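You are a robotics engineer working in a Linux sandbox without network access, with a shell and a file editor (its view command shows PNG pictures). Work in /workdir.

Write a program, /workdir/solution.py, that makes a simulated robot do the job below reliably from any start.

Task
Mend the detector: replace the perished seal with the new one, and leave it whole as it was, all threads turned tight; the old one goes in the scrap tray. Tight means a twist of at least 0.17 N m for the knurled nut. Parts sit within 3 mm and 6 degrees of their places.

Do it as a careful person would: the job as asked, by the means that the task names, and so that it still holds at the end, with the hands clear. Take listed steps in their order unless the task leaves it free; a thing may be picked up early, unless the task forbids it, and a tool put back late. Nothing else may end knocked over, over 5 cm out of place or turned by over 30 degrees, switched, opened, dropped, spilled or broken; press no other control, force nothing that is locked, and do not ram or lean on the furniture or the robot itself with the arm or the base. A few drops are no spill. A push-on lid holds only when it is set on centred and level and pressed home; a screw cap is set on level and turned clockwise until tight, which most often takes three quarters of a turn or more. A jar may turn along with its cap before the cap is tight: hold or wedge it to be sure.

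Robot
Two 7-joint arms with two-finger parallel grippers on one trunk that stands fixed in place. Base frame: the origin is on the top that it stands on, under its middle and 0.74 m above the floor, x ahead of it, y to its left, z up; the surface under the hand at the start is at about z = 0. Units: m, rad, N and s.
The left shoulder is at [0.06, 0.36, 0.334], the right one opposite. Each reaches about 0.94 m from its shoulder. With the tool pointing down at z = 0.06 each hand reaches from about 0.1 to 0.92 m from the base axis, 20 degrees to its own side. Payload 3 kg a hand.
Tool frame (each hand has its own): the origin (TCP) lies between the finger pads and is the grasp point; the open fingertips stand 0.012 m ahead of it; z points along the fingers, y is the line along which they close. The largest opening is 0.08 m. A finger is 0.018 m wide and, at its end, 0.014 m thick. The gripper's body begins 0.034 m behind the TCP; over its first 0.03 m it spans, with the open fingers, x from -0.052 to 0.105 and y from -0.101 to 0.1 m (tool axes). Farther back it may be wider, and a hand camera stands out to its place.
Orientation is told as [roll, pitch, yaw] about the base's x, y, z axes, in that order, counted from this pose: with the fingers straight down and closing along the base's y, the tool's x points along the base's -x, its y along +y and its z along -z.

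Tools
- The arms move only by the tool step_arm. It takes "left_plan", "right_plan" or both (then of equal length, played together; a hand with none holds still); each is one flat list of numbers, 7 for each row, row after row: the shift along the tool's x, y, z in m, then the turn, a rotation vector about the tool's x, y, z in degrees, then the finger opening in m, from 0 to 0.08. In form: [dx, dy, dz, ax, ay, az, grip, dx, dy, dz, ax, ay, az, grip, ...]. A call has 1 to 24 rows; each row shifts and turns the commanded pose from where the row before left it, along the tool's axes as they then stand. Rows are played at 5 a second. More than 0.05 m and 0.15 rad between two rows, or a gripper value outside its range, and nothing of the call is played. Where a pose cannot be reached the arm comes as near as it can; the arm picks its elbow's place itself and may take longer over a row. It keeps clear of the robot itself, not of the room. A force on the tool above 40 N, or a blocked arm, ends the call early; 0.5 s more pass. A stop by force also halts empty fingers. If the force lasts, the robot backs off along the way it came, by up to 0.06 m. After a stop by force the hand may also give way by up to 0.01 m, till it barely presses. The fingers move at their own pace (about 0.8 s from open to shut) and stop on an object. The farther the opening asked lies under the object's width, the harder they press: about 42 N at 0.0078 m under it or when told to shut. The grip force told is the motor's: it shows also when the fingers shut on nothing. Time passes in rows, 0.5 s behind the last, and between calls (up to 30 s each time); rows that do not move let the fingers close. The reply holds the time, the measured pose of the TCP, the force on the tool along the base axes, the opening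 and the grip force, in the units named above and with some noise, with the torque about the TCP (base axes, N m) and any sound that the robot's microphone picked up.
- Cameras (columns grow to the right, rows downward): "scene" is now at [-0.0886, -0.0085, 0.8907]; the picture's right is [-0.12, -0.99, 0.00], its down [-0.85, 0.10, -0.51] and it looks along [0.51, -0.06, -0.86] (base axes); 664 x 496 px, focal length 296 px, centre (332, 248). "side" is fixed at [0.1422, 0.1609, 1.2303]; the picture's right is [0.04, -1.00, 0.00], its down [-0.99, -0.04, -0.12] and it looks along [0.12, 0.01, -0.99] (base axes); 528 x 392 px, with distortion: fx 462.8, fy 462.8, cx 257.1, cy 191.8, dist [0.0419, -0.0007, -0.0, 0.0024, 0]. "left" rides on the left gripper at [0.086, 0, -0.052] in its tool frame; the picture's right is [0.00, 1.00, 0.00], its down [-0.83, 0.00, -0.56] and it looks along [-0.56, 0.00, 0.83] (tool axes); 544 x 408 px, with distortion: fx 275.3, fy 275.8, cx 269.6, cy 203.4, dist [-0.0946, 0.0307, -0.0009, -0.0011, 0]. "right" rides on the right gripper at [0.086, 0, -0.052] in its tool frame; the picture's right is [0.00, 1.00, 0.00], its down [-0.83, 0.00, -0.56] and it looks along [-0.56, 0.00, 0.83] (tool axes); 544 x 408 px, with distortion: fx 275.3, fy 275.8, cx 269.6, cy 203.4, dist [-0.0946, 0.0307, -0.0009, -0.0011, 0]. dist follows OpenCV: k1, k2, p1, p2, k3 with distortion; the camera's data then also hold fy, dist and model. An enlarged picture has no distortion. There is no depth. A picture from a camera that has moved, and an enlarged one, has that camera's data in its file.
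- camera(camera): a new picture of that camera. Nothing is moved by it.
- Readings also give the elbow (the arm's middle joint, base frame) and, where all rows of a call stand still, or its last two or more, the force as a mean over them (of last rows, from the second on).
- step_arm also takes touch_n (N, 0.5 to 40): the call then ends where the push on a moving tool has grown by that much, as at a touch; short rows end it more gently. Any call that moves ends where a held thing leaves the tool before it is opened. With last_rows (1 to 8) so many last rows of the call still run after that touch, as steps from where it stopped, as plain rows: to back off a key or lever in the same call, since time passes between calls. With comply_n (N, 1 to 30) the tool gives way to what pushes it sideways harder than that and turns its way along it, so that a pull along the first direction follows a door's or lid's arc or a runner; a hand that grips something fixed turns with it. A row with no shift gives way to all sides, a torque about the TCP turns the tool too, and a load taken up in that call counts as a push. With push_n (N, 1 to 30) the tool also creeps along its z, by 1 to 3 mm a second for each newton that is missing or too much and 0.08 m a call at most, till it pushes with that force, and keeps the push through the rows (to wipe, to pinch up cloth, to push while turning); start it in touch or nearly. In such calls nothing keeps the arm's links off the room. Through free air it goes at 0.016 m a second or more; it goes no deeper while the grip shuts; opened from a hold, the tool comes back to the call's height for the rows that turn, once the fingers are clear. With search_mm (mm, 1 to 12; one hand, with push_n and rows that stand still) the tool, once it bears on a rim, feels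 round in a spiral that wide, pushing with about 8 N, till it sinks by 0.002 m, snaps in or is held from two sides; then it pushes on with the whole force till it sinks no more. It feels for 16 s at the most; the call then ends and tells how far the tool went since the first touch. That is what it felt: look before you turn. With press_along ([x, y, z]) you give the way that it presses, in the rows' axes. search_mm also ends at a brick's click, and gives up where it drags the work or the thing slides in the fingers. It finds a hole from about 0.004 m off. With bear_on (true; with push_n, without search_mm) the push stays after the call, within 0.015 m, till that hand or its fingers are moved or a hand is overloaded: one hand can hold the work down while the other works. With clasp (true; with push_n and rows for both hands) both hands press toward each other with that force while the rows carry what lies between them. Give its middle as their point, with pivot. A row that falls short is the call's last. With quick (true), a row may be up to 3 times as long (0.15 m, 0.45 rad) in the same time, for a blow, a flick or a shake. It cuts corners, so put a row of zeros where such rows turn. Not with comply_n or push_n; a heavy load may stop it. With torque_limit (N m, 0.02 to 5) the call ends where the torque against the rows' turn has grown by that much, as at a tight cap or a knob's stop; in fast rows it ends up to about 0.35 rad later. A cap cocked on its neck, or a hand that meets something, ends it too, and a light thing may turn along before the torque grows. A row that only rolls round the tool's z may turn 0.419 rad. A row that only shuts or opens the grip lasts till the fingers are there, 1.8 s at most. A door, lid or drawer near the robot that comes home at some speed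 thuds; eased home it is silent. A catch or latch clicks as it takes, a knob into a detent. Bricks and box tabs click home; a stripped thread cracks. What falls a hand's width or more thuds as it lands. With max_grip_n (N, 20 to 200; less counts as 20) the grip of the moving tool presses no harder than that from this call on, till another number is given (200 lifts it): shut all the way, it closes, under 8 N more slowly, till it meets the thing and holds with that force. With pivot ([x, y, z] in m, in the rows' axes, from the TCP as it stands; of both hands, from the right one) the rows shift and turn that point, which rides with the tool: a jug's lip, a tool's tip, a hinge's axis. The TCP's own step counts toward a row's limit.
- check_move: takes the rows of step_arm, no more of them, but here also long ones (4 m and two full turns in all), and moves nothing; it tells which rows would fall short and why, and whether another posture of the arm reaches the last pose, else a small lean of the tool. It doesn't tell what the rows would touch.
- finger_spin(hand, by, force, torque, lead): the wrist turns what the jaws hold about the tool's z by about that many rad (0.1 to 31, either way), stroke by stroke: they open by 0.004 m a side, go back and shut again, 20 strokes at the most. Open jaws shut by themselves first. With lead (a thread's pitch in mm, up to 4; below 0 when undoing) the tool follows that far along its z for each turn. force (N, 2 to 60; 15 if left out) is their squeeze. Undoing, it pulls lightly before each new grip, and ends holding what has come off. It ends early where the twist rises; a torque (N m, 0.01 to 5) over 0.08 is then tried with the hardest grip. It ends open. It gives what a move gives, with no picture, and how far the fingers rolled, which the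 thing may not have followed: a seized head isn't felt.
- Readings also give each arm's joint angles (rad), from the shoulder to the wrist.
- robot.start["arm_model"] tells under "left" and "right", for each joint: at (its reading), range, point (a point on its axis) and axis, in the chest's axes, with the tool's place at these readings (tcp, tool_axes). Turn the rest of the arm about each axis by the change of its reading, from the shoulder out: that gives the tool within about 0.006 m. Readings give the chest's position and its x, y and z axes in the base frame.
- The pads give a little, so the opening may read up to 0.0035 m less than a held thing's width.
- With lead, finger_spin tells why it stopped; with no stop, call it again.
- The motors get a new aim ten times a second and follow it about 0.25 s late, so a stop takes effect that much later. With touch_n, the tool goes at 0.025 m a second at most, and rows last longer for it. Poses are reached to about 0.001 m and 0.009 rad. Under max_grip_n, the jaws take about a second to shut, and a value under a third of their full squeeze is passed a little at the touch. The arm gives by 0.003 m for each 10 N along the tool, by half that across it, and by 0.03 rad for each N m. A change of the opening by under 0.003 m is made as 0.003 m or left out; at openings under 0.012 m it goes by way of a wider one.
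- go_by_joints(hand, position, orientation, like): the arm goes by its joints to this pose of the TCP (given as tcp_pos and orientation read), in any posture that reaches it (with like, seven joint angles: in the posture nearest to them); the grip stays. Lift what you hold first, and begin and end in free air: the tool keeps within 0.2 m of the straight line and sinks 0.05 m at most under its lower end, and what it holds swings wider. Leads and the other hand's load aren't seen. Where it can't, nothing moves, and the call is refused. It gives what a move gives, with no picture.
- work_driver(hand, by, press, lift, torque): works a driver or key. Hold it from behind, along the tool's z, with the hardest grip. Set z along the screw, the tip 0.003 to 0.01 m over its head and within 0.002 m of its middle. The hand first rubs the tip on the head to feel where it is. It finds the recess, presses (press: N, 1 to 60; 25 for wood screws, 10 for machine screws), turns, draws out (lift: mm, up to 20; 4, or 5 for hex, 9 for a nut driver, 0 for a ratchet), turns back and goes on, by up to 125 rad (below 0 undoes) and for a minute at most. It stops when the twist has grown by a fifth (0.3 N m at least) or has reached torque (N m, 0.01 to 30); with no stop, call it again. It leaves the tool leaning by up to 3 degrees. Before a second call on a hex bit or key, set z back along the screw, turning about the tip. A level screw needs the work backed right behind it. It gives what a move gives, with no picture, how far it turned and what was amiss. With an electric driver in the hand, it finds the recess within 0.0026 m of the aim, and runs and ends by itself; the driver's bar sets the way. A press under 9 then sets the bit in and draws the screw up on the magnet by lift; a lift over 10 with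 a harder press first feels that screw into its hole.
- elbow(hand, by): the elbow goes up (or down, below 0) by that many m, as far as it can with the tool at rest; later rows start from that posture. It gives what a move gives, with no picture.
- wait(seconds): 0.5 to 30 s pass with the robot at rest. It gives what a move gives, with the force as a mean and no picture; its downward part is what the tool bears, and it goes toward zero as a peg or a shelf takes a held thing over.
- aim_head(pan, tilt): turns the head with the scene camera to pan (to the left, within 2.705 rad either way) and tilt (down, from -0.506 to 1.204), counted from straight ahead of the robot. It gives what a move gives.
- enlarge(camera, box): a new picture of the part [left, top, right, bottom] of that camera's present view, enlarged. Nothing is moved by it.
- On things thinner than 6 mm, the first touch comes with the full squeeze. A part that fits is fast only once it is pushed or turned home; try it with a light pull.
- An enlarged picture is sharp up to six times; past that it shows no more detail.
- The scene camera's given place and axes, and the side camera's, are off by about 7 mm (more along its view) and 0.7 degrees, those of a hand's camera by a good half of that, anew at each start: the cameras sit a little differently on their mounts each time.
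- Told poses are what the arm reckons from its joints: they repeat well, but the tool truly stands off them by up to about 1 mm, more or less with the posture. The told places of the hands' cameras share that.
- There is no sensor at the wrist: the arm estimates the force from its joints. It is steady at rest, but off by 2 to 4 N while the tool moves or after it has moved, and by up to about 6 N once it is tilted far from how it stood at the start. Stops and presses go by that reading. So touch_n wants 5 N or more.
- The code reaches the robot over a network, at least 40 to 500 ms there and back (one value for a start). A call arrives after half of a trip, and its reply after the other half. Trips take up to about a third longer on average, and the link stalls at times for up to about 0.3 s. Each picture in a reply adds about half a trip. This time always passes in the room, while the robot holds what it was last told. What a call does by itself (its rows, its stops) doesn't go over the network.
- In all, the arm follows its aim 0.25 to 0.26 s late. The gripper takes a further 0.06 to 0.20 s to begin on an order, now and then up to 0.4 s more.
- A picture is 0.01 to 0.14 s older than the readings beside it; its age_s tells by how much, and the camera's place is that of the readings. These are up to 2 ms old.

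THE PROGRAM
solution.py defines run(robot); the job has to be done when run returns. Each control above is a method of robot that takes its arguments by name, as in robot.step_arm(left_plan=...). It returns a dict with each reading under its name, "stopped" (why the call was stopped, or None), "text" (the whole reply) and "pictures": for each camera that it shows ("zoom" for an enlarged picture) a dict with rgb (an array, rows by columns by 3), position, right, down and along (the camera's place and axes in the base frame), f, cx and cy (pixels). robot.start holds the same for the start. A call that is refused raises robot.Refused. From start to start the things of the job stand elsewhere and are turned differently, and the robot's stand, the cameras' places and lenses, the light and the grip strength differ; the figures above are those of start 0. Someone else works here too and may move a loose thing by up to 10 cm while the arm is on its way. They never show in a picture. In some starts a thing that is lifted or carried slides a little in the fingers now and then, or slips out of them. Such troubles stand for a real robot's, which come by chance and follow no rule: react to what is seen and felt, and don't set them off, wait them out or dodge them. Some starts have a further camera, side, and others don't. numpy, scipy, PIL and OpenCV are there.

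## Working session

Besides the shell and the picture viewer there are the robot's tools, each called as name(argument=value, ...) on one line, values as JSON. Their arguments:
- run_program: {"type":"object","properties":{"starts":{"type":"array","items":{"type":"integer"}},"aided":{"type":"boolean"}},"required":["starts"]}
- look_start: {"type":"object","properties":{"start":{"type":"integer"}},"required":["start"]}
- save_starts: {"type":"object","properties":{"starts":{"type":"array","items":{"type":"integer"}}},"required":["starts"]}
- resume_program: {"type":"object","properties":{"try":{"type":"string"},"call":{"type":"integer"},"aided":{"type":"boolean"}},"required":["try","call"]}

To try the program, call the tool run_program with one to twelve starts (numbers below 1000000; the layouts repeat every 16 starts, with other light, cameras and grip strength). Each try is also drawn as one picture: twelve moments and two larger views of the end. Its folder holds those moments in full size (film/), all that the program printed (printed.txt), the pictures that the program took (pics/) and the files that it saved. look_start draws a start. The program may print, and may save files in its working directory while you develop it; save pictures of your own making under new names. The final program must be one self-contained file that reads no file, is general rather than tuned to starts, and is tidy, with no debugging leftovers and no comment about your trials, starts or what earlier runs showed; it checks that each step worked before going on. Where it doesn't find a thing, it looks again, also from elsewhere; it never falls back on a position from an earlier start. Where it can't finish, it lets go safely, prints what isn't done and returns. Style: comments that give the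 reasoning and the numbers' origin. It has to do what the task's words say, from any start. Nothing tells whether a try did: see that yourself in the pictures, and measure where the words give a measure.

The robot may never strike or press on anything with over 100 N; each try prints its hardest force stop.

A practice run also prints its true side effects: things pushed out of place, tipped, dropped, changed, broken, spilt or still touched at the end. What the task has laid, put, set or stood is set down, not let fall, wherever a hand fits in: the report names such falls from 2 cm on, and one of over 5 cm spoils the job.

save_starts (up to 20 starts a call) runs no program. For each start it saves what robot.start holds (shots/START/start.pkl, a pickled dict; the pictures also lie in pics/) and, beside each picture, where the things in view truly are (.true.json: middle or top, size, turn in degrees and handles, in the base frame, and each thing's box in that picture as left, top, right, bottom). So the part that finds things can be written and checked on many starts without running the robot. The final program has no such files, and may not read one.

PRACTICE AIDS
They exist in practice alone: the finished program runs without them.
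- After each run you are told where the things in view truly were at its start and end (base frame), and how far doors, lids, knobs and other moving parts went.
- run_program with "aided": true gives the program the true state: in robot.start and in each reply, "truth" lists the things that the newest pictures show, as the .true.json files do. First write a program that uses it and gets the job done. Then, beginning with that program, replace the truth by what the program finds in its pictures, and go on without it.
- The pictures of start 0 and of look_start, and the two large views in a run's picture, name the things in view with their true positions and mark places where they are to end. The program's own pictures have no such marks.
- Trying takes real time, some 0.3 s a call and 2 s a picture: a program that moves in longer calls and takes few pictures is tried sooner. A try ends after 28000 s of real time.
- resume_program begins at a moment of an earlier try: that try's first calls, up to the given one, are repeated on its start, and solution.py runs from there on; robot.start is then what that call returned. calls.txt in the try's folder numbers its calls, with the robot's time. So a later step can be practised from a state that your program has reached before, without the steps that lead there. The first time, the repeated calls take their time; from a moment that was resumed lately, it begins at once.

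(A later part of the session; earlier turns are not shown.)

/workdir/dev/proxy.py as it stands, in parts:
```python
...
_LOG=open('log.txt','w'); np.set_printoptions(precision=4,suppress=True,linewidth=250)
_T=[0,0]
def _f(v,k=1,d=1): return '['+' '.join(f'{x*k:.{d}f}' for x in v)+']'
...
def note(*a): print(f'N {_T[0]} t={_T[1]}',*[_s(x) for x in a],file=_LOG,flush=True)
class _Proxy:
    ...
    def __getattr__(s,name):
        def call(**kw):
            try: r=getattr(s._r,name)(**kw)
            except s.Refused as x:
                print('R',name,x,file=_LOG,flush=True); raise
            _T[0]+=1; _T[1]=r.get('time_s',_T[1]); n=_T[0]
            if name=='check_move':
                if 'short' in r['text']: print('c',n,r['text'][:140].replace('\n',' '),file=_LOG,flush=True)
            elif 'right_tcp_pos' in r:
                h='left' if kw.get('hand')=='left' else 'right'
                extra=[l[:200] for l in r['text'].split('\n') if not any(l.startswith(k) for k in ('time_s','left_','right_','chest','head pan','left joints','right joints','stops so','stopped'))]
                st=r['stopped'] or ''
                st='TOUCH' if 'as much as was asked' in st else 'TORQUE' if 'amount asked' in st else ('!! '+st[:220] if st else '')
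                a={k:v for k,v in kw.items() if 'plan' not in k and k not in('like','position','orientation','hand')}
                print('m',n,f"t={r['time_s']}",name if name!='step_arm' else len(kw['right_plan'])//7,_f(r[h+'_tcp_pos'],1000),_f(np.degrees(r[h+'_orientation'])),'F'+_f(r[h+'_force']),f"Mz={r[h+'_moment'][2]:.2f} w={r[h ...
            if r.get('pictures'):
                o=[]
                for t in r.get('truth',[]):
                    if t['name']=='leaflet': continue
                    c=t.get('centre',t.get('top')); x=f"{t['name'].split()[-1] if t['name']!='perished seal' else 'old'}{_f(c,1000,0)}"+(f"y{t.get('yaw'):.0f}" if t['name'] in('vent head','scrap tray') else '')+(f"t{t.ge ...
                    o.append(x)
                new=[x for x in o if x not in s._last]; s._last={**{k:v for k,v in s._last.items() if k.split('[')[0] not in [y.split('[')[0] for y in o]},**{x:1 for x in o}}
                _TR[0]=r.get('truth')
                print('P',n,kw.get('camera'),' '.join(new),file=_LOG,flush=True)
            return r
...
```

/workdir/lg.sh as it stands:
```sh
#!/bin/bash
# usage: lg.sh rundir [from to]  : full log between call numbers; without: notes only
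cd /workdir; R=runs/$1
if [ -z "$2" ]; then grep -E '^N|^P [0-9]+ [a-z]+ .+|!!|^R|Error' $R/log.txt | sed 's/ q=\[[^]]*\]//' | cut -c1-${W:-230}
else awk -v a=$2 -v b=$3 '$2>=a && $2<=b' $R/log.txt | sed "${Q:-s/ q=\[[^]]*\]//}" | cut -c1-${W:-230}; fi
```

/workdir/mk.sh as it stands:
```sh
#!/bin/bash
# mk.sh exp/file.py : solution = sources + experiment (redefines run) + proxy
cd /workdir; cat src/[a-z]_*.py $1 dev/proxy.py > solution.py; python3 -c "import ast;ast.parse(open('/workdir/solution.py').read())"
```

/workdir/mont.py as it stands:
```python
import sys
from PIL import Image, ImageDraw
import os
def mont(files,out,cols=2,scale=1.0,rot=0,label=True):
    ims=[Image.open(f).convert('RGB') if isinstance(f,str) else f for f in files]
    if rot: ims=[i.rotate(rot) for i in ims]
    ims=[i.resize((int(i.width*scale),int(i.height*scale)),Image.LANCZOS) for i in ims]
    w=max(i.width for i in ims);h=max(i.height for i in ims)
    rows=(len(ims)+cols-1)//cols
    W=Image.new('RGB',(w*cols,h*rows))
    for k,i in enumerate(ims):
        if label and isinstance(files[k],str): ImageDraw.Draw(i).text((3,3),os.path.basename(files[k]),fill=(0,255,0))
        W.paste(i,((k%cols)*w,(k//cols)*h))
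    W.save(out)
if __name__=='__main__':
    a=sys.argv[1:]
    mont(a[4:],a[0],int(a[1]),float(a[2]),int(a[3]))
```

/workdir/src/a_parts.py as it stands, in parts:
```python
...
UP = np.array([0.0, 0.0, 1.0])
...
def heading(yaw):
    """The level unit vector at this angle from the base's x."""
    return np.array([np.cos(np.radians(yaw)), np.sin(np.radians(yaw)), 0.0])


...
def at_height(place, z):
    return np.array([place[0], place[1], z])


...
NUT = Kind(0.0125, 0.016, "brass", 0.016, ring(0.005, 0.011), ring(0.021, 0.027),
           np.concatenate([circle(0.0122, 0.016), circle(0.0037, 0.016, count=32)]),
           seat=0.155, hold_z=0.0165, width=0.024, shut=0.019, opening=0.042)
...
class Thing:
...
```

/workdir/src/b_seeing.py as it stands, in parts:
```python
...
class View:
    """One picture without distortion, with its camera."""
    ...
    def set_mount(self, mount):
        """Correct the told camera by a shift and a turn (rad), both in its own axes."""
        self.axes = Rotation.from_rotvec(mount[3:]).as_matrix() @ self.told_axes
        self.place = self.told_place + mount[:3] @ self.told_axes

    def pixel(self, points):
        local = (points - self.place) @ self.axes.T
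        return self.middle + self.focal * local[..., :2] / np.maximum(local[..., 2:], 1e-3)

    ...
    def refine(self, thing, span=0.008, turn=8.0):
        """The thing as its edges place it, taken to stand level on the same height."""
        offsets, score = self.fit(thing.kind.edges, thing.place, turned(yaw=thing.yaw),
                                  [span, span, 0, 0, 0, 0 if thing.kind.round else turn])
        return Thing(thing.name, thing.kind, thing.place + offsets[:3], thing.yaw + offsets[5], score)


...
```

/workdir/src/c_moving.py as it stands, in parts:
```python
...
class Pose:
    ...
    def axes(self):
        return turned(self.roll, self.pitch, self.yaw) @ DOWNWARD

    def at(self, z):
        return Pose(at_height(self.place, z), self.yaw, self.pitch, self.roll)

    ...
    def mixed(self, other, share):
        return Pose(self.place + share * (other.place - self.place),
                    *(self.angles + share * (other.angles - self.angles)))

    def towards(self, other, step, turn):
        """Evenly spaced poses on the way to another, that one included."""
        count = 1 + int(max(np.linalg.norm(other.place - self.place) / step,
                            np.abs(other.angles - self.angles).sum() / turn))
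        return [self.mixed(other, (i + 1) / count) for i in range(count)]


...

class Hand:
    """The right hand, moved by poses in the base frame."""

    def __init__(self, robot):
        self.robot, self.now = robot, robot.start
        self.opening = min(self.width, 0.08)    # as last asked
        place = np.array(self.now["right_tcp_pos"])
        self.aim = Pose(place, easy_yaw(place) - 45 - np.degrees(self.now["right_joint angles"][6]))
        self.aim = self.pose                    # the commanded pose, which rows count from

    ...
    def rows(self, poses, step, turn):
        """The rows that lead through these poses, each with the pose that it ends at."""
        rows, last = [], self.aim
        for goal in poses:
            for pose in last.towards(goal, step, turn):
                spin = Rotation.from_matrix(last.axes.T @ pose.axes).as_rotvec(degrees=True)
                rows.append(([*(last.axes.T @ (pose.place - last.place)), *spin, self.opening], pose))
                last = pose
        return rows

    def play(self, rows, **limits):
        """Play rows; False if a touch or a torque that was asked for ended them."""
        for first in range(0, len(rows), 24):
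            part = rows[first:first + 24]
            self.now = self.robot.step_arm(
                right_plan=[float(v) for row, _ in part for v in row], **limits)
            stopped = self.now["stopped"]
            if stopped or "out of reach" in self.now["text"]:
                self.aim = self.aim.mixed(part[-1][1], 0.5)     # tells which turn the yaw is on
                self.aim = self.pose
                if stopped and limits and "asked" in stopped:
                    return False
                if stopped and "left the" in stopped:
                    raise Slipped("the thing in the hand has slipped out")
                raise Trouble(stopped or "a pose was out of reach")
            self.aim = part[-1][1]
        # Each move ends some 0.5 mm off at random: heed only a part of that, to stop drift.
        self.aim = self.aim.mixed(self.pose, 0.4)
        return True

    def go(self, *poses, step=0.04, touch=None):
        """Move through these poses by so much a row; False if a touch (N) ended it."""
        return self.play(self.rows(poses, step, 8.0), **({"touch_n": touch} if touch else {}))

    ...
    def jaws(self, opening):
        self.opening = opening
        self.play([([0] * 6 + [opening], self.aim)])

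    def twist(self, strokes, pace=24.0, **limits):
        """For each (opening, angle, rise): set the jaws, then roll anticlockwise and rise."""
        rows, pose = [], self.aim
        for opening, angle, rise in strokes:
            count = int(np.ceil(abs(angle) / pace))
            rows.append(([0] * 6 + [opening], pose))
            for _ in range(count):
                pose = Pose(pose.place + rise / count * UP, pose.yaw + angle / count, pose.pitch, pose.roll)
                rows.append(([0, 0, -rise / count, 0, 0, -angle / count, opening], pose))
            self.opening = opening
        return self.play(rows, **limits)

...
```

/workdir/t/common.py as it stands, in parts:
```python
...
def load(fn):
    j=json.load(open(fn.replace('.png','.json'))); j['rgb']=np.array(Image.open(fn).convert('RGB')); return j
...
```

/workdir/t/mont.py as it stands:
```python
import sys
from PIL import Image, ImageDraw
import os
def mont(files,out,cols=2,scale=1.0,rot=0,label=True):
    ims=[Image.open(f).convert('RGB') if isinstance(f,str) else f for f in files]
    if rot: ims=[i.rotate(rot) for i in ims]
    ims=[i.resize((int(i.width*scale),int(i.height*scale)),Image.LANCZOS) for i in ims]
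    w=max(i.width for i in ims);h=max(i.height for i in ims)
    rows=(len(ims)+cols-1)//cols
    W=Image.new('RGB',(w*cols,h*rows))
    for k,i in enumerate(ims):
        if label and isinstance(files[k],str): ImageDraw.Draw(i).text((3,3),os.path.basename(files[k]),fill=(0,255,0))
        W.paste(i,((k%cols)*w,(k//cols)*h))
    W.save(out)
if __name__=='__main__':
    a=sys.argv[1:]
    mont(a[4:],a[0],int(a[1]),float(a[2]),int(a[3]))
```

```bash
cd /workdir && cat > t/t2.py <<'E'
import json,numpy as np,sys
np.set_printoptions(precision=2,suppress=True,linewidth=200)
for s in (1,3,13,15,2,14):
    L=[json.loads(l) for l in open(f'runs/030_start{s}/looks.jsonl')]
    det=[t for t in L[-1]['things'] if t[0]==''][0]
    print('start',s,np.array(det[1])*1000)
    for l in L:
        if l['held'] in('knurled nut','sight tube') and l['truth']:
            p=np.array(l['place']); yaw=np.radians(l['angles'][0])
            c=[np.array(t['centre']) for t in l['truth'] if t['name']==l['held'] and np.hypot(*(np.array(t['centre'])-p)[:2])<0.01]
            if c:
                d=(c[0]-p)*1000
                print('  ',l['n'],l['held'][-4:],(p*1000).round(1),round(l['angles'][0]),'true',c[0]*1000,'d',d,'tool y %.2f x %.2f'%(-np.sin(yaw)*d[0]+np.cos(yaw)*d[1],-(np.cos(yaw)*d[0]+np.sin(yaw)*d[1])))
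E
python3 t/t2.py | head -70
```

```text
start 1 [233.98 140.84   0.  ]
   45  nut [234.8  99.1 215.7] 90 true [234.  99. 203.] d [ -0.8  -0.1 -12.7] tool y 0.80 x 0.10
   49  nut [334.5  15.6  56.9] 99 true [334.  16.  44.] d [ -0.5   0.4 -12.9] tool y 0.43 x -0.47
   74  nut [235.4 180.9 216.1] 90 true [235. 181. 203.] d [ -0.4   0.1 -13.1] tool y 0.40 x -0.10
   79  nut [384.4  66.1  55.7] 38 true [384.  66.  44.] d [ -0.4  -0.1 -11.7] tool y 0.17 x 0.38
   108 tube [234.6 141.3 128.3] 90 true [234. 140.  94.] d [ -0.6  -1.3 -34.3] tool y 0.60 x 1.30
   111 tube [234.  140.7 264.6] 90 true [234. 140. 230.] d [  0.   -0.7 -34.6] tool y 0.00 x 0.70
   115 tube [459.   16.1 114.5] 88 true [459.  15.  80.] d [  0.   -1.1 -34.5] tool y -0.03 x 1.10
   188 tube [457.9  17.5  74.8] 133 true [459.  15.  40.] d [  1.1  -2.5 -34.8] tool y 0.92 x 2.57
   192 tube [233.9 140.4 188.3] 90 true [233. 138. 154.] d [ -0.9  -2.4 -34.3] tool y 0.91 x 2.40
   228  nut [383.7  66.9  16.5] 38 true [383.  67.   8.] d [-0.7  0.1 -8.5] tool y 0.51 x 0.49
   233  nut [234.2 181.4 192. ] 145 true [234. 181. 184.] d [-0.2 -0.4 -8. ] tool y 0.44 x 0.07
   258  nut [332.7  18.2  16.6] 144 true [335.  17.   8.] d [ 2.3 -1.2 -8.6] tool y -0.38 x 2.57
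   263  nut [234.5  99.4 192.7] 145 true [236.  98. 184.] d [ 1.5 -1.4 -8.7] tool y 0.28 x 2.03
start 3 [336.51 139.82   0.  ]
   59  nut [335.6  99.7 214.9] 90 true [336.  99. 199.] d [  0.4  -0.7 -15.9] tool y -0.40 x 0.70
   63  nut [211.3 114.5  56.2] 27 true [211. 114.  41.] d [ -0.3  -0.5 -15.2] tool y -0.31 x 0.49
   95  nut [335.6 180.6 214.9] 90 true [336. 180. 201.] d [  0.4  -0.6 -13.9] tool y -0.40 x 0.60
   100  nut [337.1 -10.5  55.6] 97 true [337. -11.  41.] d [ -0.1  -0.5 -14.6] tool y 0.16 x 0.49
   129 tube [336.  139.3 127.8] 90 true [336. 140.  94.] d [  0.    0.7 -33.8] tool y 0.00 x -0.70
   132 tube [336.3 139.6 264.1] 90 true [336. 140. 230.] d [ -0.3   0.4 -34.1] tool y 0.30 x -0.40
   136 tube [211.6 214.3 114.7] 30 true [213. 215.  81.] d [  1.4   0.7 -33.7] tool y -0.10 x -1.56
   199 tube [215.3 214.4  75.1] 30 true [214. 213.  40.] d [ -1.3  -1.4 -35.1] tool y -0.56 x 1.83
   204 tube [336.5 140.5 188.7] 90 true [337. 138. 153.] d [  0.5  -2.5 -35.7] tool y -0.49 x 2.50
   240  nut [338.8 -10.   16.5] 96 true [339. -11.   8.] d [ 0.2 -1.  -8.5] tool y -0.09 x 1.02
   245  nut [336.9 180.5 192.3] 145 true [338. 180. 184.] d [ 1.1 -0.5 -8.3] tool y -0.22 x 1.19
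   270  nut [213.2 113.9  16.7] 27 true [212. 113.   8.] d [-1.2 -0.9 -8.7] tool y -0.25 x 1.48
   274  nut [336.2  98.8 192.6] 145 true [338.  98. 184.] d [ 1.8 -0.8 -8.6] tool y -0.37 x 1.93
   280  nut [336.9  98.9 185.5] 145 true [338.  98. 177.] d [ 1.1 -0.9 -8.5] tool y 0.11 x 1.42
   282  nut [336.9  98.9 185.5] 145 true [338.  98. 177.] d [ 1.1 -0.9 -8.5] tool y 0.11 x 1.42
   284  nut [336.5  99.7 309.1] 145 true [338.  99. 301.] d [ 1.5 -0.7 -8.1] tool y -0.30 x 1.63
   285  nut [336.5  99.7 309.1] 145 true [338.  99. 301.] d [ 1.5 -0.7 -8.1] tool y -0.30 x 1.63
start 13 [266.35  73.74   0.  ]
   46  nut [236.7  45.8 216.1] 45 true [236.  45. 202.] d [ -0.7  -0.8 -14.1] tool y -0.07 x 1.06
   50  nut [ 341.1 -125.3   57.2] 55 true [ 340. -126.   44.] d [ -1.1  -0.7 -13.2] tool y 0.50 x 1.21
   76  nut [295.5 103.1 215.6] 45 true [294. 102. 203.] d [ -1.5  -1.1 -12.6] tool y 0.28 x 1.84
   81  nut [ 292.  -150.9   56.4] 27 true [ 291. -151.   44.] d [ -1.   -0.1 -12.4] tool y 0.37 x 0.94
   111 tube [266.1  73.8 128.1] 45 true [266.  74.  94.] d [ -0.1   0.2 -34.1] tool y 0.21 x -0.07
   114 tube [265.7  72.9 265.2] 45 true [265.  73. 232.] d [ -0.7   0.1 -33.2] tool y 0.56 x 0.43
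   118 tube [115.9 124.2 113.6] 68 true [116. 124.  81.] d [  0.1  -0.2 -32.6] tool y -0.17 x 0.15
   184 tube [116.5 124.1  74.5] 83 true [116. 125.  40.] d [ -0.5   0.9 -34.5] tool y 0.60 x -0.84
   190 tube [266.6  73.7 188.8] 45 true [267.  74. 154.] d [  0.4   0.3 -34.8] tool y -0.07 x -0.50
   226  nut [ 292.1 -153.3   16.5] 42 true [ 292. -153.    8.] d [-0.1  0.3 -8.5] tool y 0.29 x -0.13
   231  nut [295.8 102.6 193. ] 100 true [295. 104. 184.] d [-0.8  1.4 -9. ] tool y 0.56 x -1.51
   256  nut [ 342.3 -127.8   16.7] 69 true [ 342. -127.    8.] d [-0.3  0.8 -8.7] tool y 0.56 x -0.64
   263  nut [237.4  44.9 192.7] 100 true [237.  45. 184.] d [-0.4  0.1 -8.7] tool y 0.38 x -0.17
start 15 [336.29 140.86   0.  ]
   53  nut [336.1  99.7 214.7] 90 true [336.  98. 201.] d [ -0.1  -1.7 -13.7] tool y 0.09 x 1.70
   57  nut [212.1 115.2  55.4] 27 true [210. 114.  42.] d [ -2.1  -1.2 -13.4] tool y -0.10 x 2.42
   82  nut [335.3 182.5 215.3] 90 true [335. 181. 202.] d [ -0.3  -1.5 -13.3] tool y 0.31 x 1.50
   87  nut [336.5  -9.4  56.5] 97 true [337. -11.  44.] d [  0.5  -1.6 -12.5] tool y -0.31 x 1.65
   115 tube [336.  140.7 129.1] 90 true [336. 140.  94.] d [  0.   -0.7 -35.1] tool y -0.00 x 0.70
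   118 tube [335.6 141.1 264.6] 90 true [335. 140. 230.] d [ -0.6  -1.1 -34.6] tool y 0.61 x 1.10
   123 tube [111.8 191.1 114.7] 130 true [112. 190.  80.] d [  0.2  -1.1 -34.7] tool y 0.55 x 0.98
   189 tube [112.7 190.9  74.9] 130 true [113. 191.  40.] d [  0.3   0.1 -34.9] tool y -0.29 x 0.11
   193 tube [336.4 140.8 188.8] 90 true [336. 140. 154.] d [ -0.4  -0.8 -34.8] tool y 0.40 x 0.80
   228  nut [338.  -11.3  16.9] 97 true [338. -11.   8.] d [ 0.   0.3 -8.9] tool y -0.03 x -0.30
   233  nut [335.8 181.8 191.9] 145 true [336. 182. 183.] d [ 0.2  0.2 -8.9] tool y -0.28 x 0.05
   239  nut [336.1 181.7 184.1] 145 true [336. 182. 175.] d [-0.1  0.3 -9.1] tool y -0.19 x -0.25
   241  nut [336.1 181.7 184.1] 145 true [336. 182. 176.] d [-0.1  0.3 -8.1] tool y -0.19 x -0.25
   243  nut [335.8 181.6 310.1] 145 true [336. 181. 301.] d [ 0.2 -0.6 -9.1] tool y 0.38 x 0.51
   244  nut [335.8 181.6 310.1] 145 true [336. 181. 301.] d [ 0.2 -0.6 -9.1] tool y 0.38 x 0.51
start 2 [183.42 191.19   0.  ]
   45  nut [184.1 148.9 216.2] 90 true [184. 149. 204.] d [ -0.1   0.1 -12.2] tool y 0.10 x -0.10
   49  nut [333.6 116.6  56.6] 135 true [333. 116.  44.] d [ -0.6  -0.6 -12.6] tool y 0.85 x -0.00
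   76  nut [184.2 231.4 215.8] 90 true [184. 231. 203.] d [ -0.2  -0.4 -12.8] tool y 0.20 x 0.40
   81  nut [359.   67.4  56. ] 100 true [359.  67.  44.] d [  0.   -0.4 -12. ] tool y 0.07 x 0.39
   111 tube [183.5 191.3 128.5] 90 true [184. 190.  94.] d [  0.5  -1.3 -34.5] tool y -0.50 x 1.30
   114 tube [182.8 191.4 264.8] 90 true [183. 190. 231.] d [  0.2  -1.4 -33.8] tool y -0.20 x 1.40
   118 tube [133.   -8.6 114.2] 153 true [134.  -9.  80.] d [  1.   -0.4 -34.2] tool y -0.09 x 1.07
```

```bash
cd /workdir && cat t/common.py; ls runs/030_start3/pics | head -40 | tr '\n' ' '; cat runs/030_start3/pics/020_zoom.json 2>/dev/null | head -40; head -c 900 runs/030_start3/looks.jsonl
```

```text
import sys,pickle,glob,json,time,numpy as np
from PIL import Image
for fn in sorted(glob.glob('/workdir/src/[a-z]_*.py')): exec(compile(open(fn).read(),fn,'exec'))
from mont import mont
np.set_printoptions(precision=2,suppress=True,linewidth=200)
def load(fn):
    j=json.load(open(fn.replace('.png','.json'))); j['rgb']=np.array(Image.open(fn).convert('RGB')); return j
def draw(pic,v,edges,place,axes=np.eye(3),col=(0,255,0),im=None,k=1):
    if im is None: im=cv2.resize(np.clip(pic['rgb']*1.3,0,255).astype(np.uint8),None,fx=k,fy=k,interpolation=cv2.INTER_CUBIC)
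    P=edges[:,0]@axes.T+place; N=edges[:,2]@axes.T
    for p in v.pixel(P[np.sum(N*(v.place-P),1)>0]): cv2.circle(im,(int(round((p[0]+.5)*k-.5)),int(round((p[1]+.5)*k-.5))),1,col,-1)
    return im
000_left.json 000_left.png 000_right.json 000_right.png 000_scene.json 000_scene.png 000_side.json 000_side.png 002_zoom.json 002_zoom.png 003_zoom.json 003_zoom.png 007_zoom.json 007_zoom.png 008_zoom.json 008_zoom.png 012_zoom.json 012_zoom.png 013_zoom.json 013_zoom.png 015_zoom.json 015_zoom.png 018_zoom.json 018_zoom.png 020_zoom.json 020_zoom.png 023_zoom.json 023_zoom.png 025_zoom.json 025_zoom.png 026_zoom.json 026_zoom.png 056_zoom.json 056_zoom.png 058_zoom.json 058_zoom.png 065_zoom.json 065_zoom.png 067_zoom.json 067_zoom.png {"position": [0.3807, 0.0695, 0.2702], "right": [-0.8209, -0.571, -0.0016], "down": [-0.473, 0.6784, 0.5621], "along": [-0.3199, 0.4622, -0.8271], "f": 456.8, "cx": 269.5, "cy": 147.1, "age_s": 0.026}{"n": 2, "camera": "scene", "mount": [0.0, 0.0, 0.0, 0.0, 0.0, 0.0], "table": [0.2013765573501587, 0.15734097361564636, 4.319613456726074], "place": [0.5059, -0.1271, 0.3978], "angles": [0.0, 0.0, 0.0], "width": 0.0799, "held": null, "truth": [{"name": "detector float", "centre": [0.335, 0.14, 0.073], "size": [0.03, 0.03, 0.062], "yaw": -90.0, "tilt": 0, "foot_top_z": [0.042, 0.104]}, {"name": "seal", "centre": [0.186, -0.046, 0.006], "size": [0.054, 0.054, 0.012], "yaw": -38.0, "tilt": 0, "foot_top_z": [0.0, 0.012]}, {"name": "sight tube", "centre": [0.335, 0.14, 0.094], "size": [0.05, 0.05, 0.08], "yaw": -90.0, "tilt": 0, "foot_top_z": [0.054, 0.134]}, {"name": "vent head", "centre": [0.335, 0.14, 0.164], "size": [0.108, 0.052, 0.042], "yaw": -90.0, "tilt": 0, "foot_top_z": [0.143, 0.185]}, {"name": "knurled nut", "centre": [0.335, 0.181, 0.163],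 "size": [0.025, 0.025, 0.016], "yaw": -
```

```bash
cd /workdir && cat >> t/common.py <<'E'
def looks(run):
    L=[json.loads(l) for l in open(f'/workdir/runs/{run}/looks.jsonl')]
    fs=sorted(glob.glob(f'/workdir/runs/{run}/pics/*_zoom.png'),key=lambda f:int(f.split('/')[-1].split('_')[0]))
    for l,f in zip(L,fs[-len(L):]): l['file']=f
    return L
def view_of(l,mount=True):
    pic=load(l['file']); v=View(pic,l['table'])
    if mount: v.set_mount(np.array(l['mount']))
    return pic,v
E
cat > t/t3.py <<'E'
exec(open('/workdir/t/common.py').read())
for s in (1,2,3,4,5,6,7,9,10,14,15):
    L=looks(f'030_start{s}'); nuts=sorted([t['centre'] for t in L[0]['truth'] if t['name']=='knurled nut'],key=lambda c:c[1])
    S=[]
    for l in L[:12]:
        if l['camera']!='right' : continue
        pic,v=view_of(l,False)
        if pic['f']<300: continue
        for c in nuts:
            n=v.refine(Thing('',NUT,at_height(c,0.155)),0.009); n=v.refine(n,0.003)
            if n.score>.45: S.append((v,np.array(c)+0.008*UP,v.pixel(n.place+0.016*UP),l['angles'][0],l['place'][2]))
    def fit(mask,show=False):
        def res(x):
            p=np.zeros(13); p[mask]=x; out=[]
            for v,c,px,*_ in S:
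                v.set_mount(p[:6]); v.axes=v.axes@Rotation.from_rotvec(p[9:12]).as_matrix(); v.place=v.place+p[6:9]
                out.append(v.middle+(v.pixel(c)-v.middle)*(1+p[12])-px)
            return np.r_[np.concatenate(out),x/0.05]
        r=least_squares(res,np.zeros(len(mask)),x_scale=1e-3); return r.x*1000,np.sqrt(np.mean(r.fun[:-len(mask)]**2))
    print('start',s,len(S))
    for name,m in (('mount',[0,1,2,3,4,5]),('mount+xy',[0,1,2,3,4,5,6,7]),('mount+xyz',list(range(9))),('mount+brot',[0,1,2,3,4,5,9,10,11]),('all',list(range(12))),('xyz+f',list(range(9))+[12])):
        x,r=fit(m); print('  ',name,'%.2f'%r,x.round(1))
E
python3 t/t3.py
```

```text
start 1 12
   mount 2.88 [-3.2  1.4 -7.6  5.3 -5.6  0.3]
   mount+xy 0.68 [-1.9  2.5 -7.  -0.5  0.3 -1.7  1.  -0.8]
   mount+xyz 0.66 [ -1.8  11.6 -20.4  -0.4   0.5  -1.6   1.   -0.8 -16.1]
   mount+brot 0.66 [-2.4  2.3 -7.4  1.  -2.8 -0.6  5.1  5.1  1.2]
   all 0.51 [ -2.1  11.6 -20.7   0.3  -1.7  -0.2   0.4  -0.4 -16.4   2.5   2.9   1.8]
   xyz+f 0.65 [ -1.8  10.4 -17.8   0.8   0.7  -1.6   1.   -0.9 -14.4  -7.5]
start 2 12
   mount 4.20 [-7.3 -5.9 -6.6 14.8 -9.4  4.7]
   mount+xy 0.77 [-5.1 -4.5 -5.8  7.   1.2 -0.3  1.6 -1.2]
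   mount+xyz 0.77 [ -5.1   0.5 -13.    7.    1.   -0.4   1.6  -1.2  -8.7]
   mount+brot 1.55 [ -6.1  -4.8  -6.3   8.8   2.6  -8.7   6.8   7.5 -10.9]
   all 0.75 [ -5.1   3.8 -17.9   6.8   1.7  -1.3   1.6  -1.4 -14.7  -1.2  -0.4  -1. ]
   xyz+f 0.70 [ -5.   -3.9  -4.8   8.9   1.7  -0.4   1.6  -1.2  -1.5 -14.8]
start 3 12
   mount 3.19 [ 0.5  4.9 -1.7  0.   6.7 -1.1]
   mount+xy 0.47 [-1.3  4.2 -2.1  3.7 -1.9 -0.6 -1.5  0.2]
   mount+xyz 0.47 [-1.3  2.1  1.1  3.6 -1.9 -0.6 -1.5  0.2  3.9]
   mount+brot 0.97 [-0.5  4.3 -2.   3.3 -0.8  3.2 -0.9 -7.5  4.6]
   all 0.42 [-1.3  3.  -0.4  4.1 -2.1 -0.2 -1.4  0.4  2.2  1.8 -0.4  0.6]
   xyz+f 0.46 [-1.3  2.   1.8  4.4 -1.9 -0.6 -1.5  0.2  3.9 -4.8]
start 4 12
   mount 3.36 [-1.4 -3.9 -7.9 -3.3 -7.1  8.9]
   mount+xy 0.44 [ 0.6 -3.6 -8.  -5.2  1.7  8.9  1.7 -0.1]
   mount+xyz 0.42 [  0.5 -12.2   4.6  -5.2   1.6   8.9   1.7  -0.1  15.3]
   mount+brot 1.06 [ -0.4  -3.5  -8.   -5.8   5.5  -2.6   1.    7.8 -14.4]
   all 0.41 [  0.6 -13.2   5.9  -5.1   4.9   4.2   1.8  -0.1  16.9   0.5  -0.4  -5.6]
   xyz+f 0.36 [  0.6 -11.7   5.4  -4.2   1.8   8.9   1.7  -0.2  14.1 -11.1]
start 5 12
   mount 2.27 [ 0.9  1.6  2.3  2.5 -7.3 -5.2]
   mount+xy 0.75 [ 1.9  1.6  2.5  1.8 -2.7 -3.8  0.9  0.4]
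   mount+xyz 0.73 [  1.8 -10.   19.8   0.9  -3.1  -3.9   0.9   0.3  20.9]
   mount+brot 1.08 [  1.4   1.6   2.5   1.8  -0.3 -10.9  -2.2   4.5  -8.7]
   all 0.65 [ 2.1 -6.4 14.7  0.5 -2.2 -3.4  1.4  0.2 14.7 -1.  -3.   0.5]
   xyz+f 0.70 [  1.8 -10.9  22.2   2.4  -3.2  -3.8   0.9   0.3  22.2  -9.4]
start 6 12
   mount 3.26 [ 3.7 -3.5 -1.1  4.3 -1.  -2.6]
   mount+xy 0.65 [ 2.  -3.  -0.8  2.3 -9.1 -3.  -1.4 -0.7]
   mount+xyz 0.65 [ 2.  -0.1 -5.   2.3 -9.1 -3.  -1.4 -0.7 -5.1]
   mount+brot 0.92 [ 2.7 -3.2 -1.   3.8 -7.8 -0.4  4.2 -6.8  2.9]
   all 0.59 [ 2.1 -1.7 -2.9  2.7 -8.3 -3.4 -1.  -0.4 -2.4  1.5 -1.7 -0.6]
   xyz+f 0.61 [  1.9  -0.7  -2.8   3.4  -9.5  -3.   -1.4  -0.7  -4.4 -10.6]
start 7 12
   mount 2.72 [-3.9  0.2 -6.2  7.9 -1.4  4.4]
   mount+xy 0.59 [-2.5  1.1 -5.6  2.7  5.1  3.5  1.2 -0.4]
   mount+xyz 0.58 [ -2.5   6.4 -13.3   2.7   5.1   3.5   1.2  -0.4  -9.3]
   mount+brot 0.78 [-3.2  1.  -5.7  3.4  5.8 -2.1  2.7  6.1 -6.9]
   all 0.52 [ -2.6   9.1 -17.5   3.1   7.   -0.1   0.9  -0.1 -14.4   1.6   1.4  -4.4]
   xyz+f 0.58 [ -2.5   7.  -13.8   3.2   5.2   3.5   1.2  -0.4 -10.5  -3.2]
start 9 12
   mount 3.23 [ 3.1  1.3 -8.   4.2  4.6 -1. ]
   mount+xy 0.46 [ 2.7  2.7 -7.5 -2.   2.4 -1.3 -0.2 -1.4]
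   mount+xyz 0.45 [  2.7   6.2 -12.6  -2.    2.4  -1.3  -0.2  -1.4  -6.3]
   mount+brot 0.97 [ 2.8  2.3 -8.   0.3 -5.  10.   8.1 -0.8 14. ]
   all 0.44 [  2.7   5.2 -11.3  -1.8   1.1   0.8  -0.1  -1.3  -4.6   0.9  -0.2   2.6]
   xyz+f 0.45 [  2.7   6.6 -12.9  -1.6   2.4  -1.3  -0.2  -1.4  -7.1  -3. ]
start 10 12
   mount 3.78 [-1.5 -2.3  5.5 -5.6  4.8 -5.1]
   mount+xy 0.49 [-3.2 -3.2  5.4 -1.2 -4.  -1.  -1.1  1.2]
   mount+xyz 0.49 [-3.2 -5.2  8.4 -1.3 -4.  -1.  -1.1  1.2  3.7]
   mount+brot 1.14 [-2.5 -2.9  5.8 -3.2  1.6 -3.8 -7.4 -5.7 -3.5]
   all 0.40 [-3.2 -2.4  4.5 -1.7 -3.3 -2.2 -1.2  0.9 -1.2 -2.2  0.6 -1.5]
   xyz+f 0.49 [-3.2 -4.9  7.7 -1.6 -4.  -1.  -1.1  1.2  3.2  2.4]
start 14 12
   mount 4.70 [ 0.8 -0.3 -0.2  5.1  8.1 -1.6]
   mount+xy 0.81 [-2.   0.6  0.5  1.3 -6.2  2.7 -1.9 -1. ]
   mount+xyz 0.81 [-2.   0.2  1.1  1.3 -6.2  2.7 -1.9 -1.   0.8]
   mount+brot 1.30 [-1.   0.2  0.1  4.1 -1.4  2.3  5.8 -9.8 -0.4]
   all 0.61 [-1.6 -3.8  7.   1.5 -2.5  0.2 -1.1 -1.2  7.8 -1.3 -4.4 -3. ]
   xyz+f 0.81 [-2.   0.1  1.4  1.4 -6.2  2.7 -1.9 -1.   1.  -0.4]
start 15 12
   mount 3.31 [-1.3 -3.1 -0.9  3.  10.7  2. ]
   mount+xy 0.65 [-2.9 -2.1  0.  -1.6  2.6  3.  -1.3 -0.8]
   mount+xyz 0.65 [-2.9 -4.4  3.4 -1.6  2.6  3.  -1.3 -0.8  4.1]
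   mount+brot 1.03 [-2.1 -2.4 -0.3  0.2  5.4  3.5  5.1 -6.2  1.3]
   all 0.59 [-2.9 -3.4  1.7 -1.1  3.9  0.9 -1.3 -0.5  2.1  2.1  0.1 -2.4]
   xyz+f 0.47 [ -2.8  -3.8   4.9   1.2   3.2   2.9  -1.2  -0.9   2.4 -20.2]
```

```bash
cd /workdir && python3 - <<'E'
import re
p='src/c_moving.py'; s=open(p).read()
s=s.replace('''        rows, last = [], self.aim
        for goal in poses:
            for pose in last.towards(goal, step, turn):
                spin = Rotation.from_matrix(last.axes.T @ pose.axes).as_rotvec(degrees=True)
                rows.append(([*(last.axes.T @ (pose.place - last.place)), *spin, self.opening], pose))
                last = pose
        return rows
''','''        rows, last = [], self.aim
        for goal in poses:
            for pose in last.towards(goal, step, turn):
                rows.append(row_between(last, pose, self.opening))
                last = rows[-1][1]
        return rows
''')
s=s.replace('''class Hand:
''','''def row_between(last, pose, opening):
    """The row from one pose to the next, and the pose that it really ends at: the robot
    rounds each shift to 0.1 mm, which would add up over many rows."""
    shift = np.round(last.axes.T @ (pose.place - last.place), 4)
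    spin = Rotation.from_matrix(last.axes.T @ pose.axes).as_rotvec(degrees=True)
    return [*shift, *spin, opening], Pose(last.place + last.axes @ shift, *pose.angles)


class Hand:
''')
s=s.replace('''        rows, pose = [], self.aim
        for opening, angle, rise in strokes:
            count = int(np.ceil(abs(angle) / pace))
            rows.append(([0] * 6 + [opening], pose))
            for _ in range(count):
                pose = Pose(pose.place + rise / count * UP, pose.yaw + angle / count, pose.pitch, pose.roll)
                rows.append(([0, 0, -rise / count, 0, 0, -angle / count, opening], pose))
            self.opening = opening
''','''        rows, last, goal = [], self.aim, self.aim
        for opening, angle, rise in strokes:
            count = int(np.ceil(abs(angle) / pace))
            rows.append(([0] * 6 + [opening], last))
            for _ in range(count):
                goal = Pose(goal.place + rise / count * UP, goal.yaw + angle / count, goal.pitch, goal.roll)
                rows.append(row_between(last, goal, opening))
                last = rows[-1][1]
            self.opening = opening
''')
s=s.replace('''        self.aim = self.aim.mixed(self.pose, 0.4)
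''','''        # Further off, something has pushed the hand, and the robot counts on from there.
        pushed = np.linalg.norm(self.aim.place - self.pose.place) > 0.0013
        self.aim = self.aim.mixed(self.pose, 1.0 if pushed else 0.3)
''')
open(p,'w').write(s)
p='dev/proxy.py'; s=open(p).read()
s=s.replace("""if t['name'] in('vent head','scrap tray') else""","""if t['name'] in('vent head','scrap tray')+_YAWS else""").replace("_T=[0,0]","_T=[0,0]; _YAWS=globals().get('_YAWS',())")
open(p,'w').write(s)
E
cat > exp/e3.py <<'E'
_YAWS=('knurled nut',)
def run(robot):
    hand = Hand(robot); hand.opening = 0.033
    hand.jaws(0.033)
    def still():
        hand.now = robot.step_arm(right_plan=[0,0,0,0,0,0,hand.opening]*8)
    def feel(stud):
        A=[];b=[]
        for yaw in (135, 45):
            hand.go(Pose(at_height(stud, 0.1725), yaw))
            hand.jaws(0.019)
            n = heading(hand.pose.yaw + 90)[:2]; A.append(n); b.append(n @ hand.pose.place[:2])
            hand.jaws(0.033)
        c = np.linalg.solve(A, b); note("felt", stud[:2]*1000, c*1000); return at_height(c, 0)
    for d in ((-1, .8), (1.5, 1), (0, -2), (0, 0)):
        c = feel(np.array([0.235 + d[0]/1000, 0.099 + d[1]/1000, 0]))
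    for k in range(8):
        hand.go(Pose(at_height(c, 0.1715), 135))
        hand.now = robot.finger_spin(hand="right", by=1.5, force=30, torque=0.25, lead=1)
        hand.opening = 0.033; hand.aim = Pose(hand.pose.place, 90); hand.aim = hand.pose
        done = "rose to the torque" in hand.now["text"]
        robot.camera(camera="right")
        if done: break
    for k in range(2):
        hand.go(Pose(at_height(c, 0.1715), 135))
        hand.now = robot.finger_spin(hand="right", by=1.5, force=30, torque=0.25, lead=1)
        hand.opening = 0.033; hand.aim = Pose(hand.pose.place, 90); hand.aim = hand.pose
        robot.camera(camera="right")
    hand.go(Pose(at_height(c, 0.1715), 135))
    hand.twist([(0.033, -10, 0)], pace=5); still()
    hand.jaws(0.0); still()
    for k in range(12):
        hand.now = robot.step_arm(right_plan=[0,0,0,0,0,3,0.0] + [0,0,0,0,0,0,0.0]*8)
        robot.camera(camera="right")
    hand.aim = hand.pose
    hand.jaws(0.033); still()
    hand.go(hand.pose.at(0.23))
E
./mk.sh exp/e3.py
```

```text
(no output)
```

resume_program(try="030_start1", call=275, aided=true)

```text
start 1: the program ran to its end; ended at 793 s after 78 calls; force stops 0; side effects: none; picture: runs/033_start1/film.png
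truly, at the start (base frame, m): detector float middle [0.235, 0.14, 0.073], turned -90.0 degrees; seal middle [0.188, -0.008, 0.006], turned 86.0 degrees; sight tube middle [0.235, 0.14, 0.094], turned -90.0 degrees; vent head middle [0.235, 0.14, 0.164], turned -90.0 degrees; knurled nut middle [0.235, 0.181, 0.163], turned -90.0 degrees; knurled nut middle [0.235, 0.099, 0.163], turned -90.0 degrees; perished seal middle [0.235, 0.14, 0.048], turned -90.0 degrees; scrap tray top [0.252, -0.234, 0.004], turned -127.0 degrees; leaflet middle [0.501, 0.371, 0.133], turned -82.0 degrees
truly, at the end (base frame, m): detector float middle [0.235, 0.14, 0.073], turned -90.0 degrees; seal middle [0.235, 0.14, 0.048], turned 112.0 degrees; sight tube middle [0.235, 0.14, 0.094], turned -135.0 degrees; top gasket middle [0.234, 0.14, 0.136], turned -135.0 degrees; vent head middle [0.234, 0.139, 0.164], turned -90.0 degrees; knurled nut middle [0.235, 0.181, 0.164], turned -81.0 degrees; knurled nut middle [0.235, 0.099, 0.163], turned -150.0 degrees; perished seal middle [0.253, -0.236, 0.01], turned -82.0 degrees; scrap tray top [0.252, -0.234, 0.004], turned -127.0 degrees; scrap tray middle [0.252, -0.234, 0.011], turned -127.0 degrees; leaflet middle [0.501, 0.371, 0.133], turned -82.0 degrees
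```

```bash
cd /workdir && W=330 ./lg.sh 033_start1 0 199 | sed "s/{'by[^}]*}//" | awk '$1!="m" || $2>24 || $2<8'; cat runs/033_start1/printed.txt
```

```text
m 1 t=606.9 1 [233.5 99.4 169.3] [0.1 -0.2 145.1] F[0.1 -1.4 -1.4] Mz=0.03 w=33.0 gf=0.1   
m 2 t=608.1 2 [234.2 100.2 171.8] [-0.1 0.0 134.6] F[0.8 -0.9 -0.2] Mz=0.10 w=33.0 gf=0.0   
m 3 t=610.0 1 [234.1 100.2 171.8] [-0.1 0.0 134.7] F[0.8 -0.6 0.0] Mz=0.09 w=24.2 gf=22.4   
m 4 t=611.1 1 [234.1 100.2 171.7] [-0.1 0.0 134.7] F[0.5 -0.7 -0.1] Mz=0.12 w=33.1 gf=0.2   
m 5 t=614.3 12 [233.7 100.0 172.6] [0.0 -0.4 45.1] F[1.1 -2.1 -1.4] Mz=0.01 w=33.1 gf=0.0   
m 6 t=615.8 1 [235.2 99.1 172.5] [0.0 -0.3 45.1] F[1.2 -3.3 0.4] Mz=0.00 w=23.8 gf=22.7   
m 7 t=616.9 1 [234.5 100.3 172.6] [-0.1 -0.3 45.1] F[0.2 -1.1 -0.9] Mz=0.05 w=32.8 gf=0.0   
N 7 t=616.9 felt [234.   99.8] [235.1943  99.0943]
N 13 t=628.9 felt [236.5 100. ] [235.4029  98.899 ]
N 19 t=640.9 felt [235.  97.] [235.2458  99.0485]
m 25 t=652.9 1 [235.1 98.8 172.3] [0.1 0.1 44.8] F[-0.2 -0.4 -1.3] Mz=0.12 w=32.8 gf=0.2   
N 25 t=652.9 felt [235.  99.] [235.2508  99.0491]
m 26 t=656.1 12 [235.5 99.0 171.9] [0.0 0.0 135.2] F[0.7 -0.3 0.0] Mz=0.04 w=32.8 gf=0.1   
m 27 t=663.5 finger_spin [235.2 99.0 171.8] [0.1 0.0 48.8] F[0.7 -1.9 -1.6] Mz=0.02 w=37.8 gf=0.0   !! ['fingers rolled: 1.501', 'strokes: 2']
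P 28 right float[235 140 73] seal[235 140 48] tube[234 140 94] gasket[234 139 136] head[234 139 164]y-90 nut[235 181 164]y-85 nut[235 99 163]y154 old[253 -236 10] tray[252 -234 4]y-127 tray[252 -234 11]y-127
m 29 t=666.9 11 [235.1 99.1 171.3] [-0.2 0.0 135.5] F[0.4 -0.9 0.1] Mz=-0.03 w=32.6 gf=0.1   
m 30 t=674.0 finger_spin [235.4 99.1 171.0] [0.1 0.0 49.4] F[-0.7 -0.4 -1.6] Mz=0.03 w=37.8 gf=0.0   !! ['fingers rolled: 1.501', 'strokes: 2']
P 31 right nut[235 99 163]y67
m 32 t=677.4 11 [235.4 98.6 171.6] [0.0 0.4 135.0] F[-0.1 0.2 -1.5] Mz=0.05 w=32.8 gf=0.1   
m 33 t=684.9 finger_spin [235.2 98.8 171.4] [0.1 -0.1 48.9] F[-0.2 -0.8 0.6] Mz=0.00 w=37.9 gf=0.1   !! ['fingers rolled: 1.501', 'strokes: 2']
P 34 right nut[235 99 163]y-20
m 35 t=688.3 11 [235.6 98.7 171.3] [0.0 0.4 135.1] F[0.1 -0.7 -0.8] Mz=0.19 w=33.0 gf=0.1   
m 36 t=695.7 finger_spin [235.5 99.2 171.2] [-0.2 0.0 49.0] F[0.4 -0.4 0.1] Mz=0.02 w=38.1 gf=0.0   !! ['fingers rolled: 1.501', 'strokes: 2']
P 37 right tube[235 140 94] head[234 139 164]y-90t1 nut[235 99 163]y-106
m 38 t=699.1 11 [235.4 98.5 171.5] [0.2 0.1 135.4] F[0.6 0.1 -0.1] Mz=0.19 w=33.1 gf=0.0   
m 39 t=714.1 finger_spin [235.4 99.0 171.2] [0.1 0.0 126.8] F[0.2 -0.6 0.6] Mz=0.20 w=37.8 gf=0.2  !! the twist at the wrist rose to the torque asked for !! ['fingers rolled: 0.559', 'strokes: 2']
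P 40 right tube[234 140 94] nut[235 99 163]y-127
m 41 t=715.7 2 [234.7 99.1 171.0] [0.1 0.0 135.0] F[1.4 -1.3 -1.1] Mz=0.20 w=32.6 gf=0.0   
m 42 t=728.3 finger_spin [235.2 98.9 171.8] [0.0 -0.1 122.0] F[0.7 0.5 -1.7] Mz=0.06 w=37.8 gf=0.1  !! the twist at the wrist rose to the torque asked for !! ['fingers rolled: 0.017', 'strokes: 2']
P 43 right nut[235 181 164]y-84 nut[235 99 163]y-132
m 44 t=729.8 2 [234.8 99.0 171.7] [0.0 0.0 134.9] F[0.2 -0.1 -1.4] Mz=-0.03 w=32.6 gf=0.1   
m 45 t=742.9 finger_spin [235.2 99.0 171.5] [-0.1 -0.2 118.9] F[1.7 -0.1 -1.6] Mz=0.14 w=37.8 gf=0.0  !! the twist at the wrist rose to the torque asked for !! ['fingers rolled: 0.035', 'strokes: 2']
P 46 right tube[235 140 94] nut[235 181 164]y-83 nut[235 99 163]y-134
m 47 t=744.6 3 [235.2 98.9 171.3] [0.0 -0.1 135.3] F[1.7 -0.7 -1.2] Mz=0.01 w=32.6 gf=0.1   
m 48 t=746.0 3 [235.6 98.7 170.8] [0.0 -0.2 125.1] F[0.7 -1.9 -0.1] Mz=0.03 w=32.6 gf=0.0   
m 49 t=748.4 8 [235.6 98.7 170.9] [0.0 -0.2 125.3] F[0.6 -2.0 -0.1] Mz=0.02 w=32.6 gf=0.0   
m 50 t=749.6 1 [235.5 98.6 170.9] [-0.1 -0.2 125.2] F[0.2 -2.2 -0.1] Mz=-0.05 w=23.7 gf=38.2   
m 51 t=752.0 8 [235.6 98.6 170.9] [0.0 -0.2 125.2] F[-0.5 -2.9 0.0] Mz=-0.08 w=23.7 gf=38.2   
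m 52 t=754.5 9 [235.6 98.5 170.9] [0.0 -0.2 122.4] F[-0.9 -1.8 3.0] Mz=0.10 w=23.7 gf=38.6   
P 53 right 
m 54 t=757.5 9 [235.5 98.6 170.9] [0.0 -0.1 119.4] F[1.1 0.0 -0.8] Mz=0.22 w=23.7 gf=38.0   
P 55 right nut[235 99 163]y-135
m 56 t=760.4 9 [235.5 98.6 170.9] [0.0 -0.1 116.5] F[0.3 2.8 -0.2] Mz=0.19 w=23.7 gf=38.2   
P 57 right nut[235 99 163]y-137
m 58 t=763.4 9 [235.4 98.6 170.9] [0.0 -0.1 113.6] F[-0.1 -1.1 1.7] Mz=0.19 w=23.7 gf=38.2   
P 59 right nut[235 99 163]y-139
m 60 t=766.3 9 [235.4 98.6 170.8] [0.1 -0.1 110.5] F[-0.8 -5.4 9.0] Mz=0.20 w=23.7 gf=38.3   
P 61 right gasket[234 139 135] nut[235 181 164]y-82 nut[235 99 163]y-141
m 62 t=769.4 9 [235.4 98.6 170.9] [0.0 -0.1 107.6] F[1.1 -1.1 0.3] Mz=0.19 w=23.7 gf=38.5   
P 63 right gasket[234 140 136] nut[235 99 163]y-143
m 64 t=772.3 9 [235.4 98.6 170.9] [0.0 -0.2 104.6] F[1.5 0.9 -1.9] Mz=0.27 w=23.7 gf=37.6   
P 65 right nut[235 99 163]y-145
m 66 t=775.3 9 [235.4 98.6 170.8] [0.0 -0.1 101.6] F[1.6 -1.1 1.9] Mz=0.30 w=23.7 gf=37.6   
P 67 right gasket[234 140 136]t1 nut[235 181 164]y-81 nut[235 99 163]y-147
m 68 t=778.3 9 [235.4 98.6 170.8] [0.1 -0.1 98.5] F[0.6 -0.2 0.3] Mz=0.31 w=23.8 gf=37.9   
P 69 right gasket[234 140 135] head[234 139 164]y-89t1 nut[235 99 163]y-148
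m 70 t=781.3 9 [235.3 98.7 170.8] [0.0 -0.1 95.3] F[0.2 0.4 -0.8] Mz=0.26 w=24.0 gf=37.9   
P 71 right nut[235 99 163]y-149
m 72 t=784.3 9 [235.3 98.7 170.8] [0.0 -0.1 92.4] F[0.8 0.2 -0.3] Mz=0.24 w=24.2 gf=37.9   
P 73 right gasket[234 140 136]
m 74 t=787.3 9 [235.3 98.7 170.8] [0.0 0.0 89.4] F[0.7 -1.6 1.4] Mz=0.13 w=24.2 gf=37.7   
P 75 right head[234 139 164]y-90t1 nut[235 99 163]y-150
m 76 t=789.0 1 [235.3 98.7 170.8] [0.0 0.0 89.4] F[0.9 -0.3 0.0] Mz=0.10 w=33.1 gf=0.0   
m 77 t=791.5 8 [235.3 98.7 170.8] [0.0 0.0 89.4] F[0.9 -0.3 -0.1] Mz=0.11 w=33.1 gf=0.0   
m 78 t=792.6 2 [235.4 98.4 230.5] [-0.1 -0.2 89.4] F[0.2 0.7 -0.4] Mz=0.10 w=33.1 gf=0.0   
```

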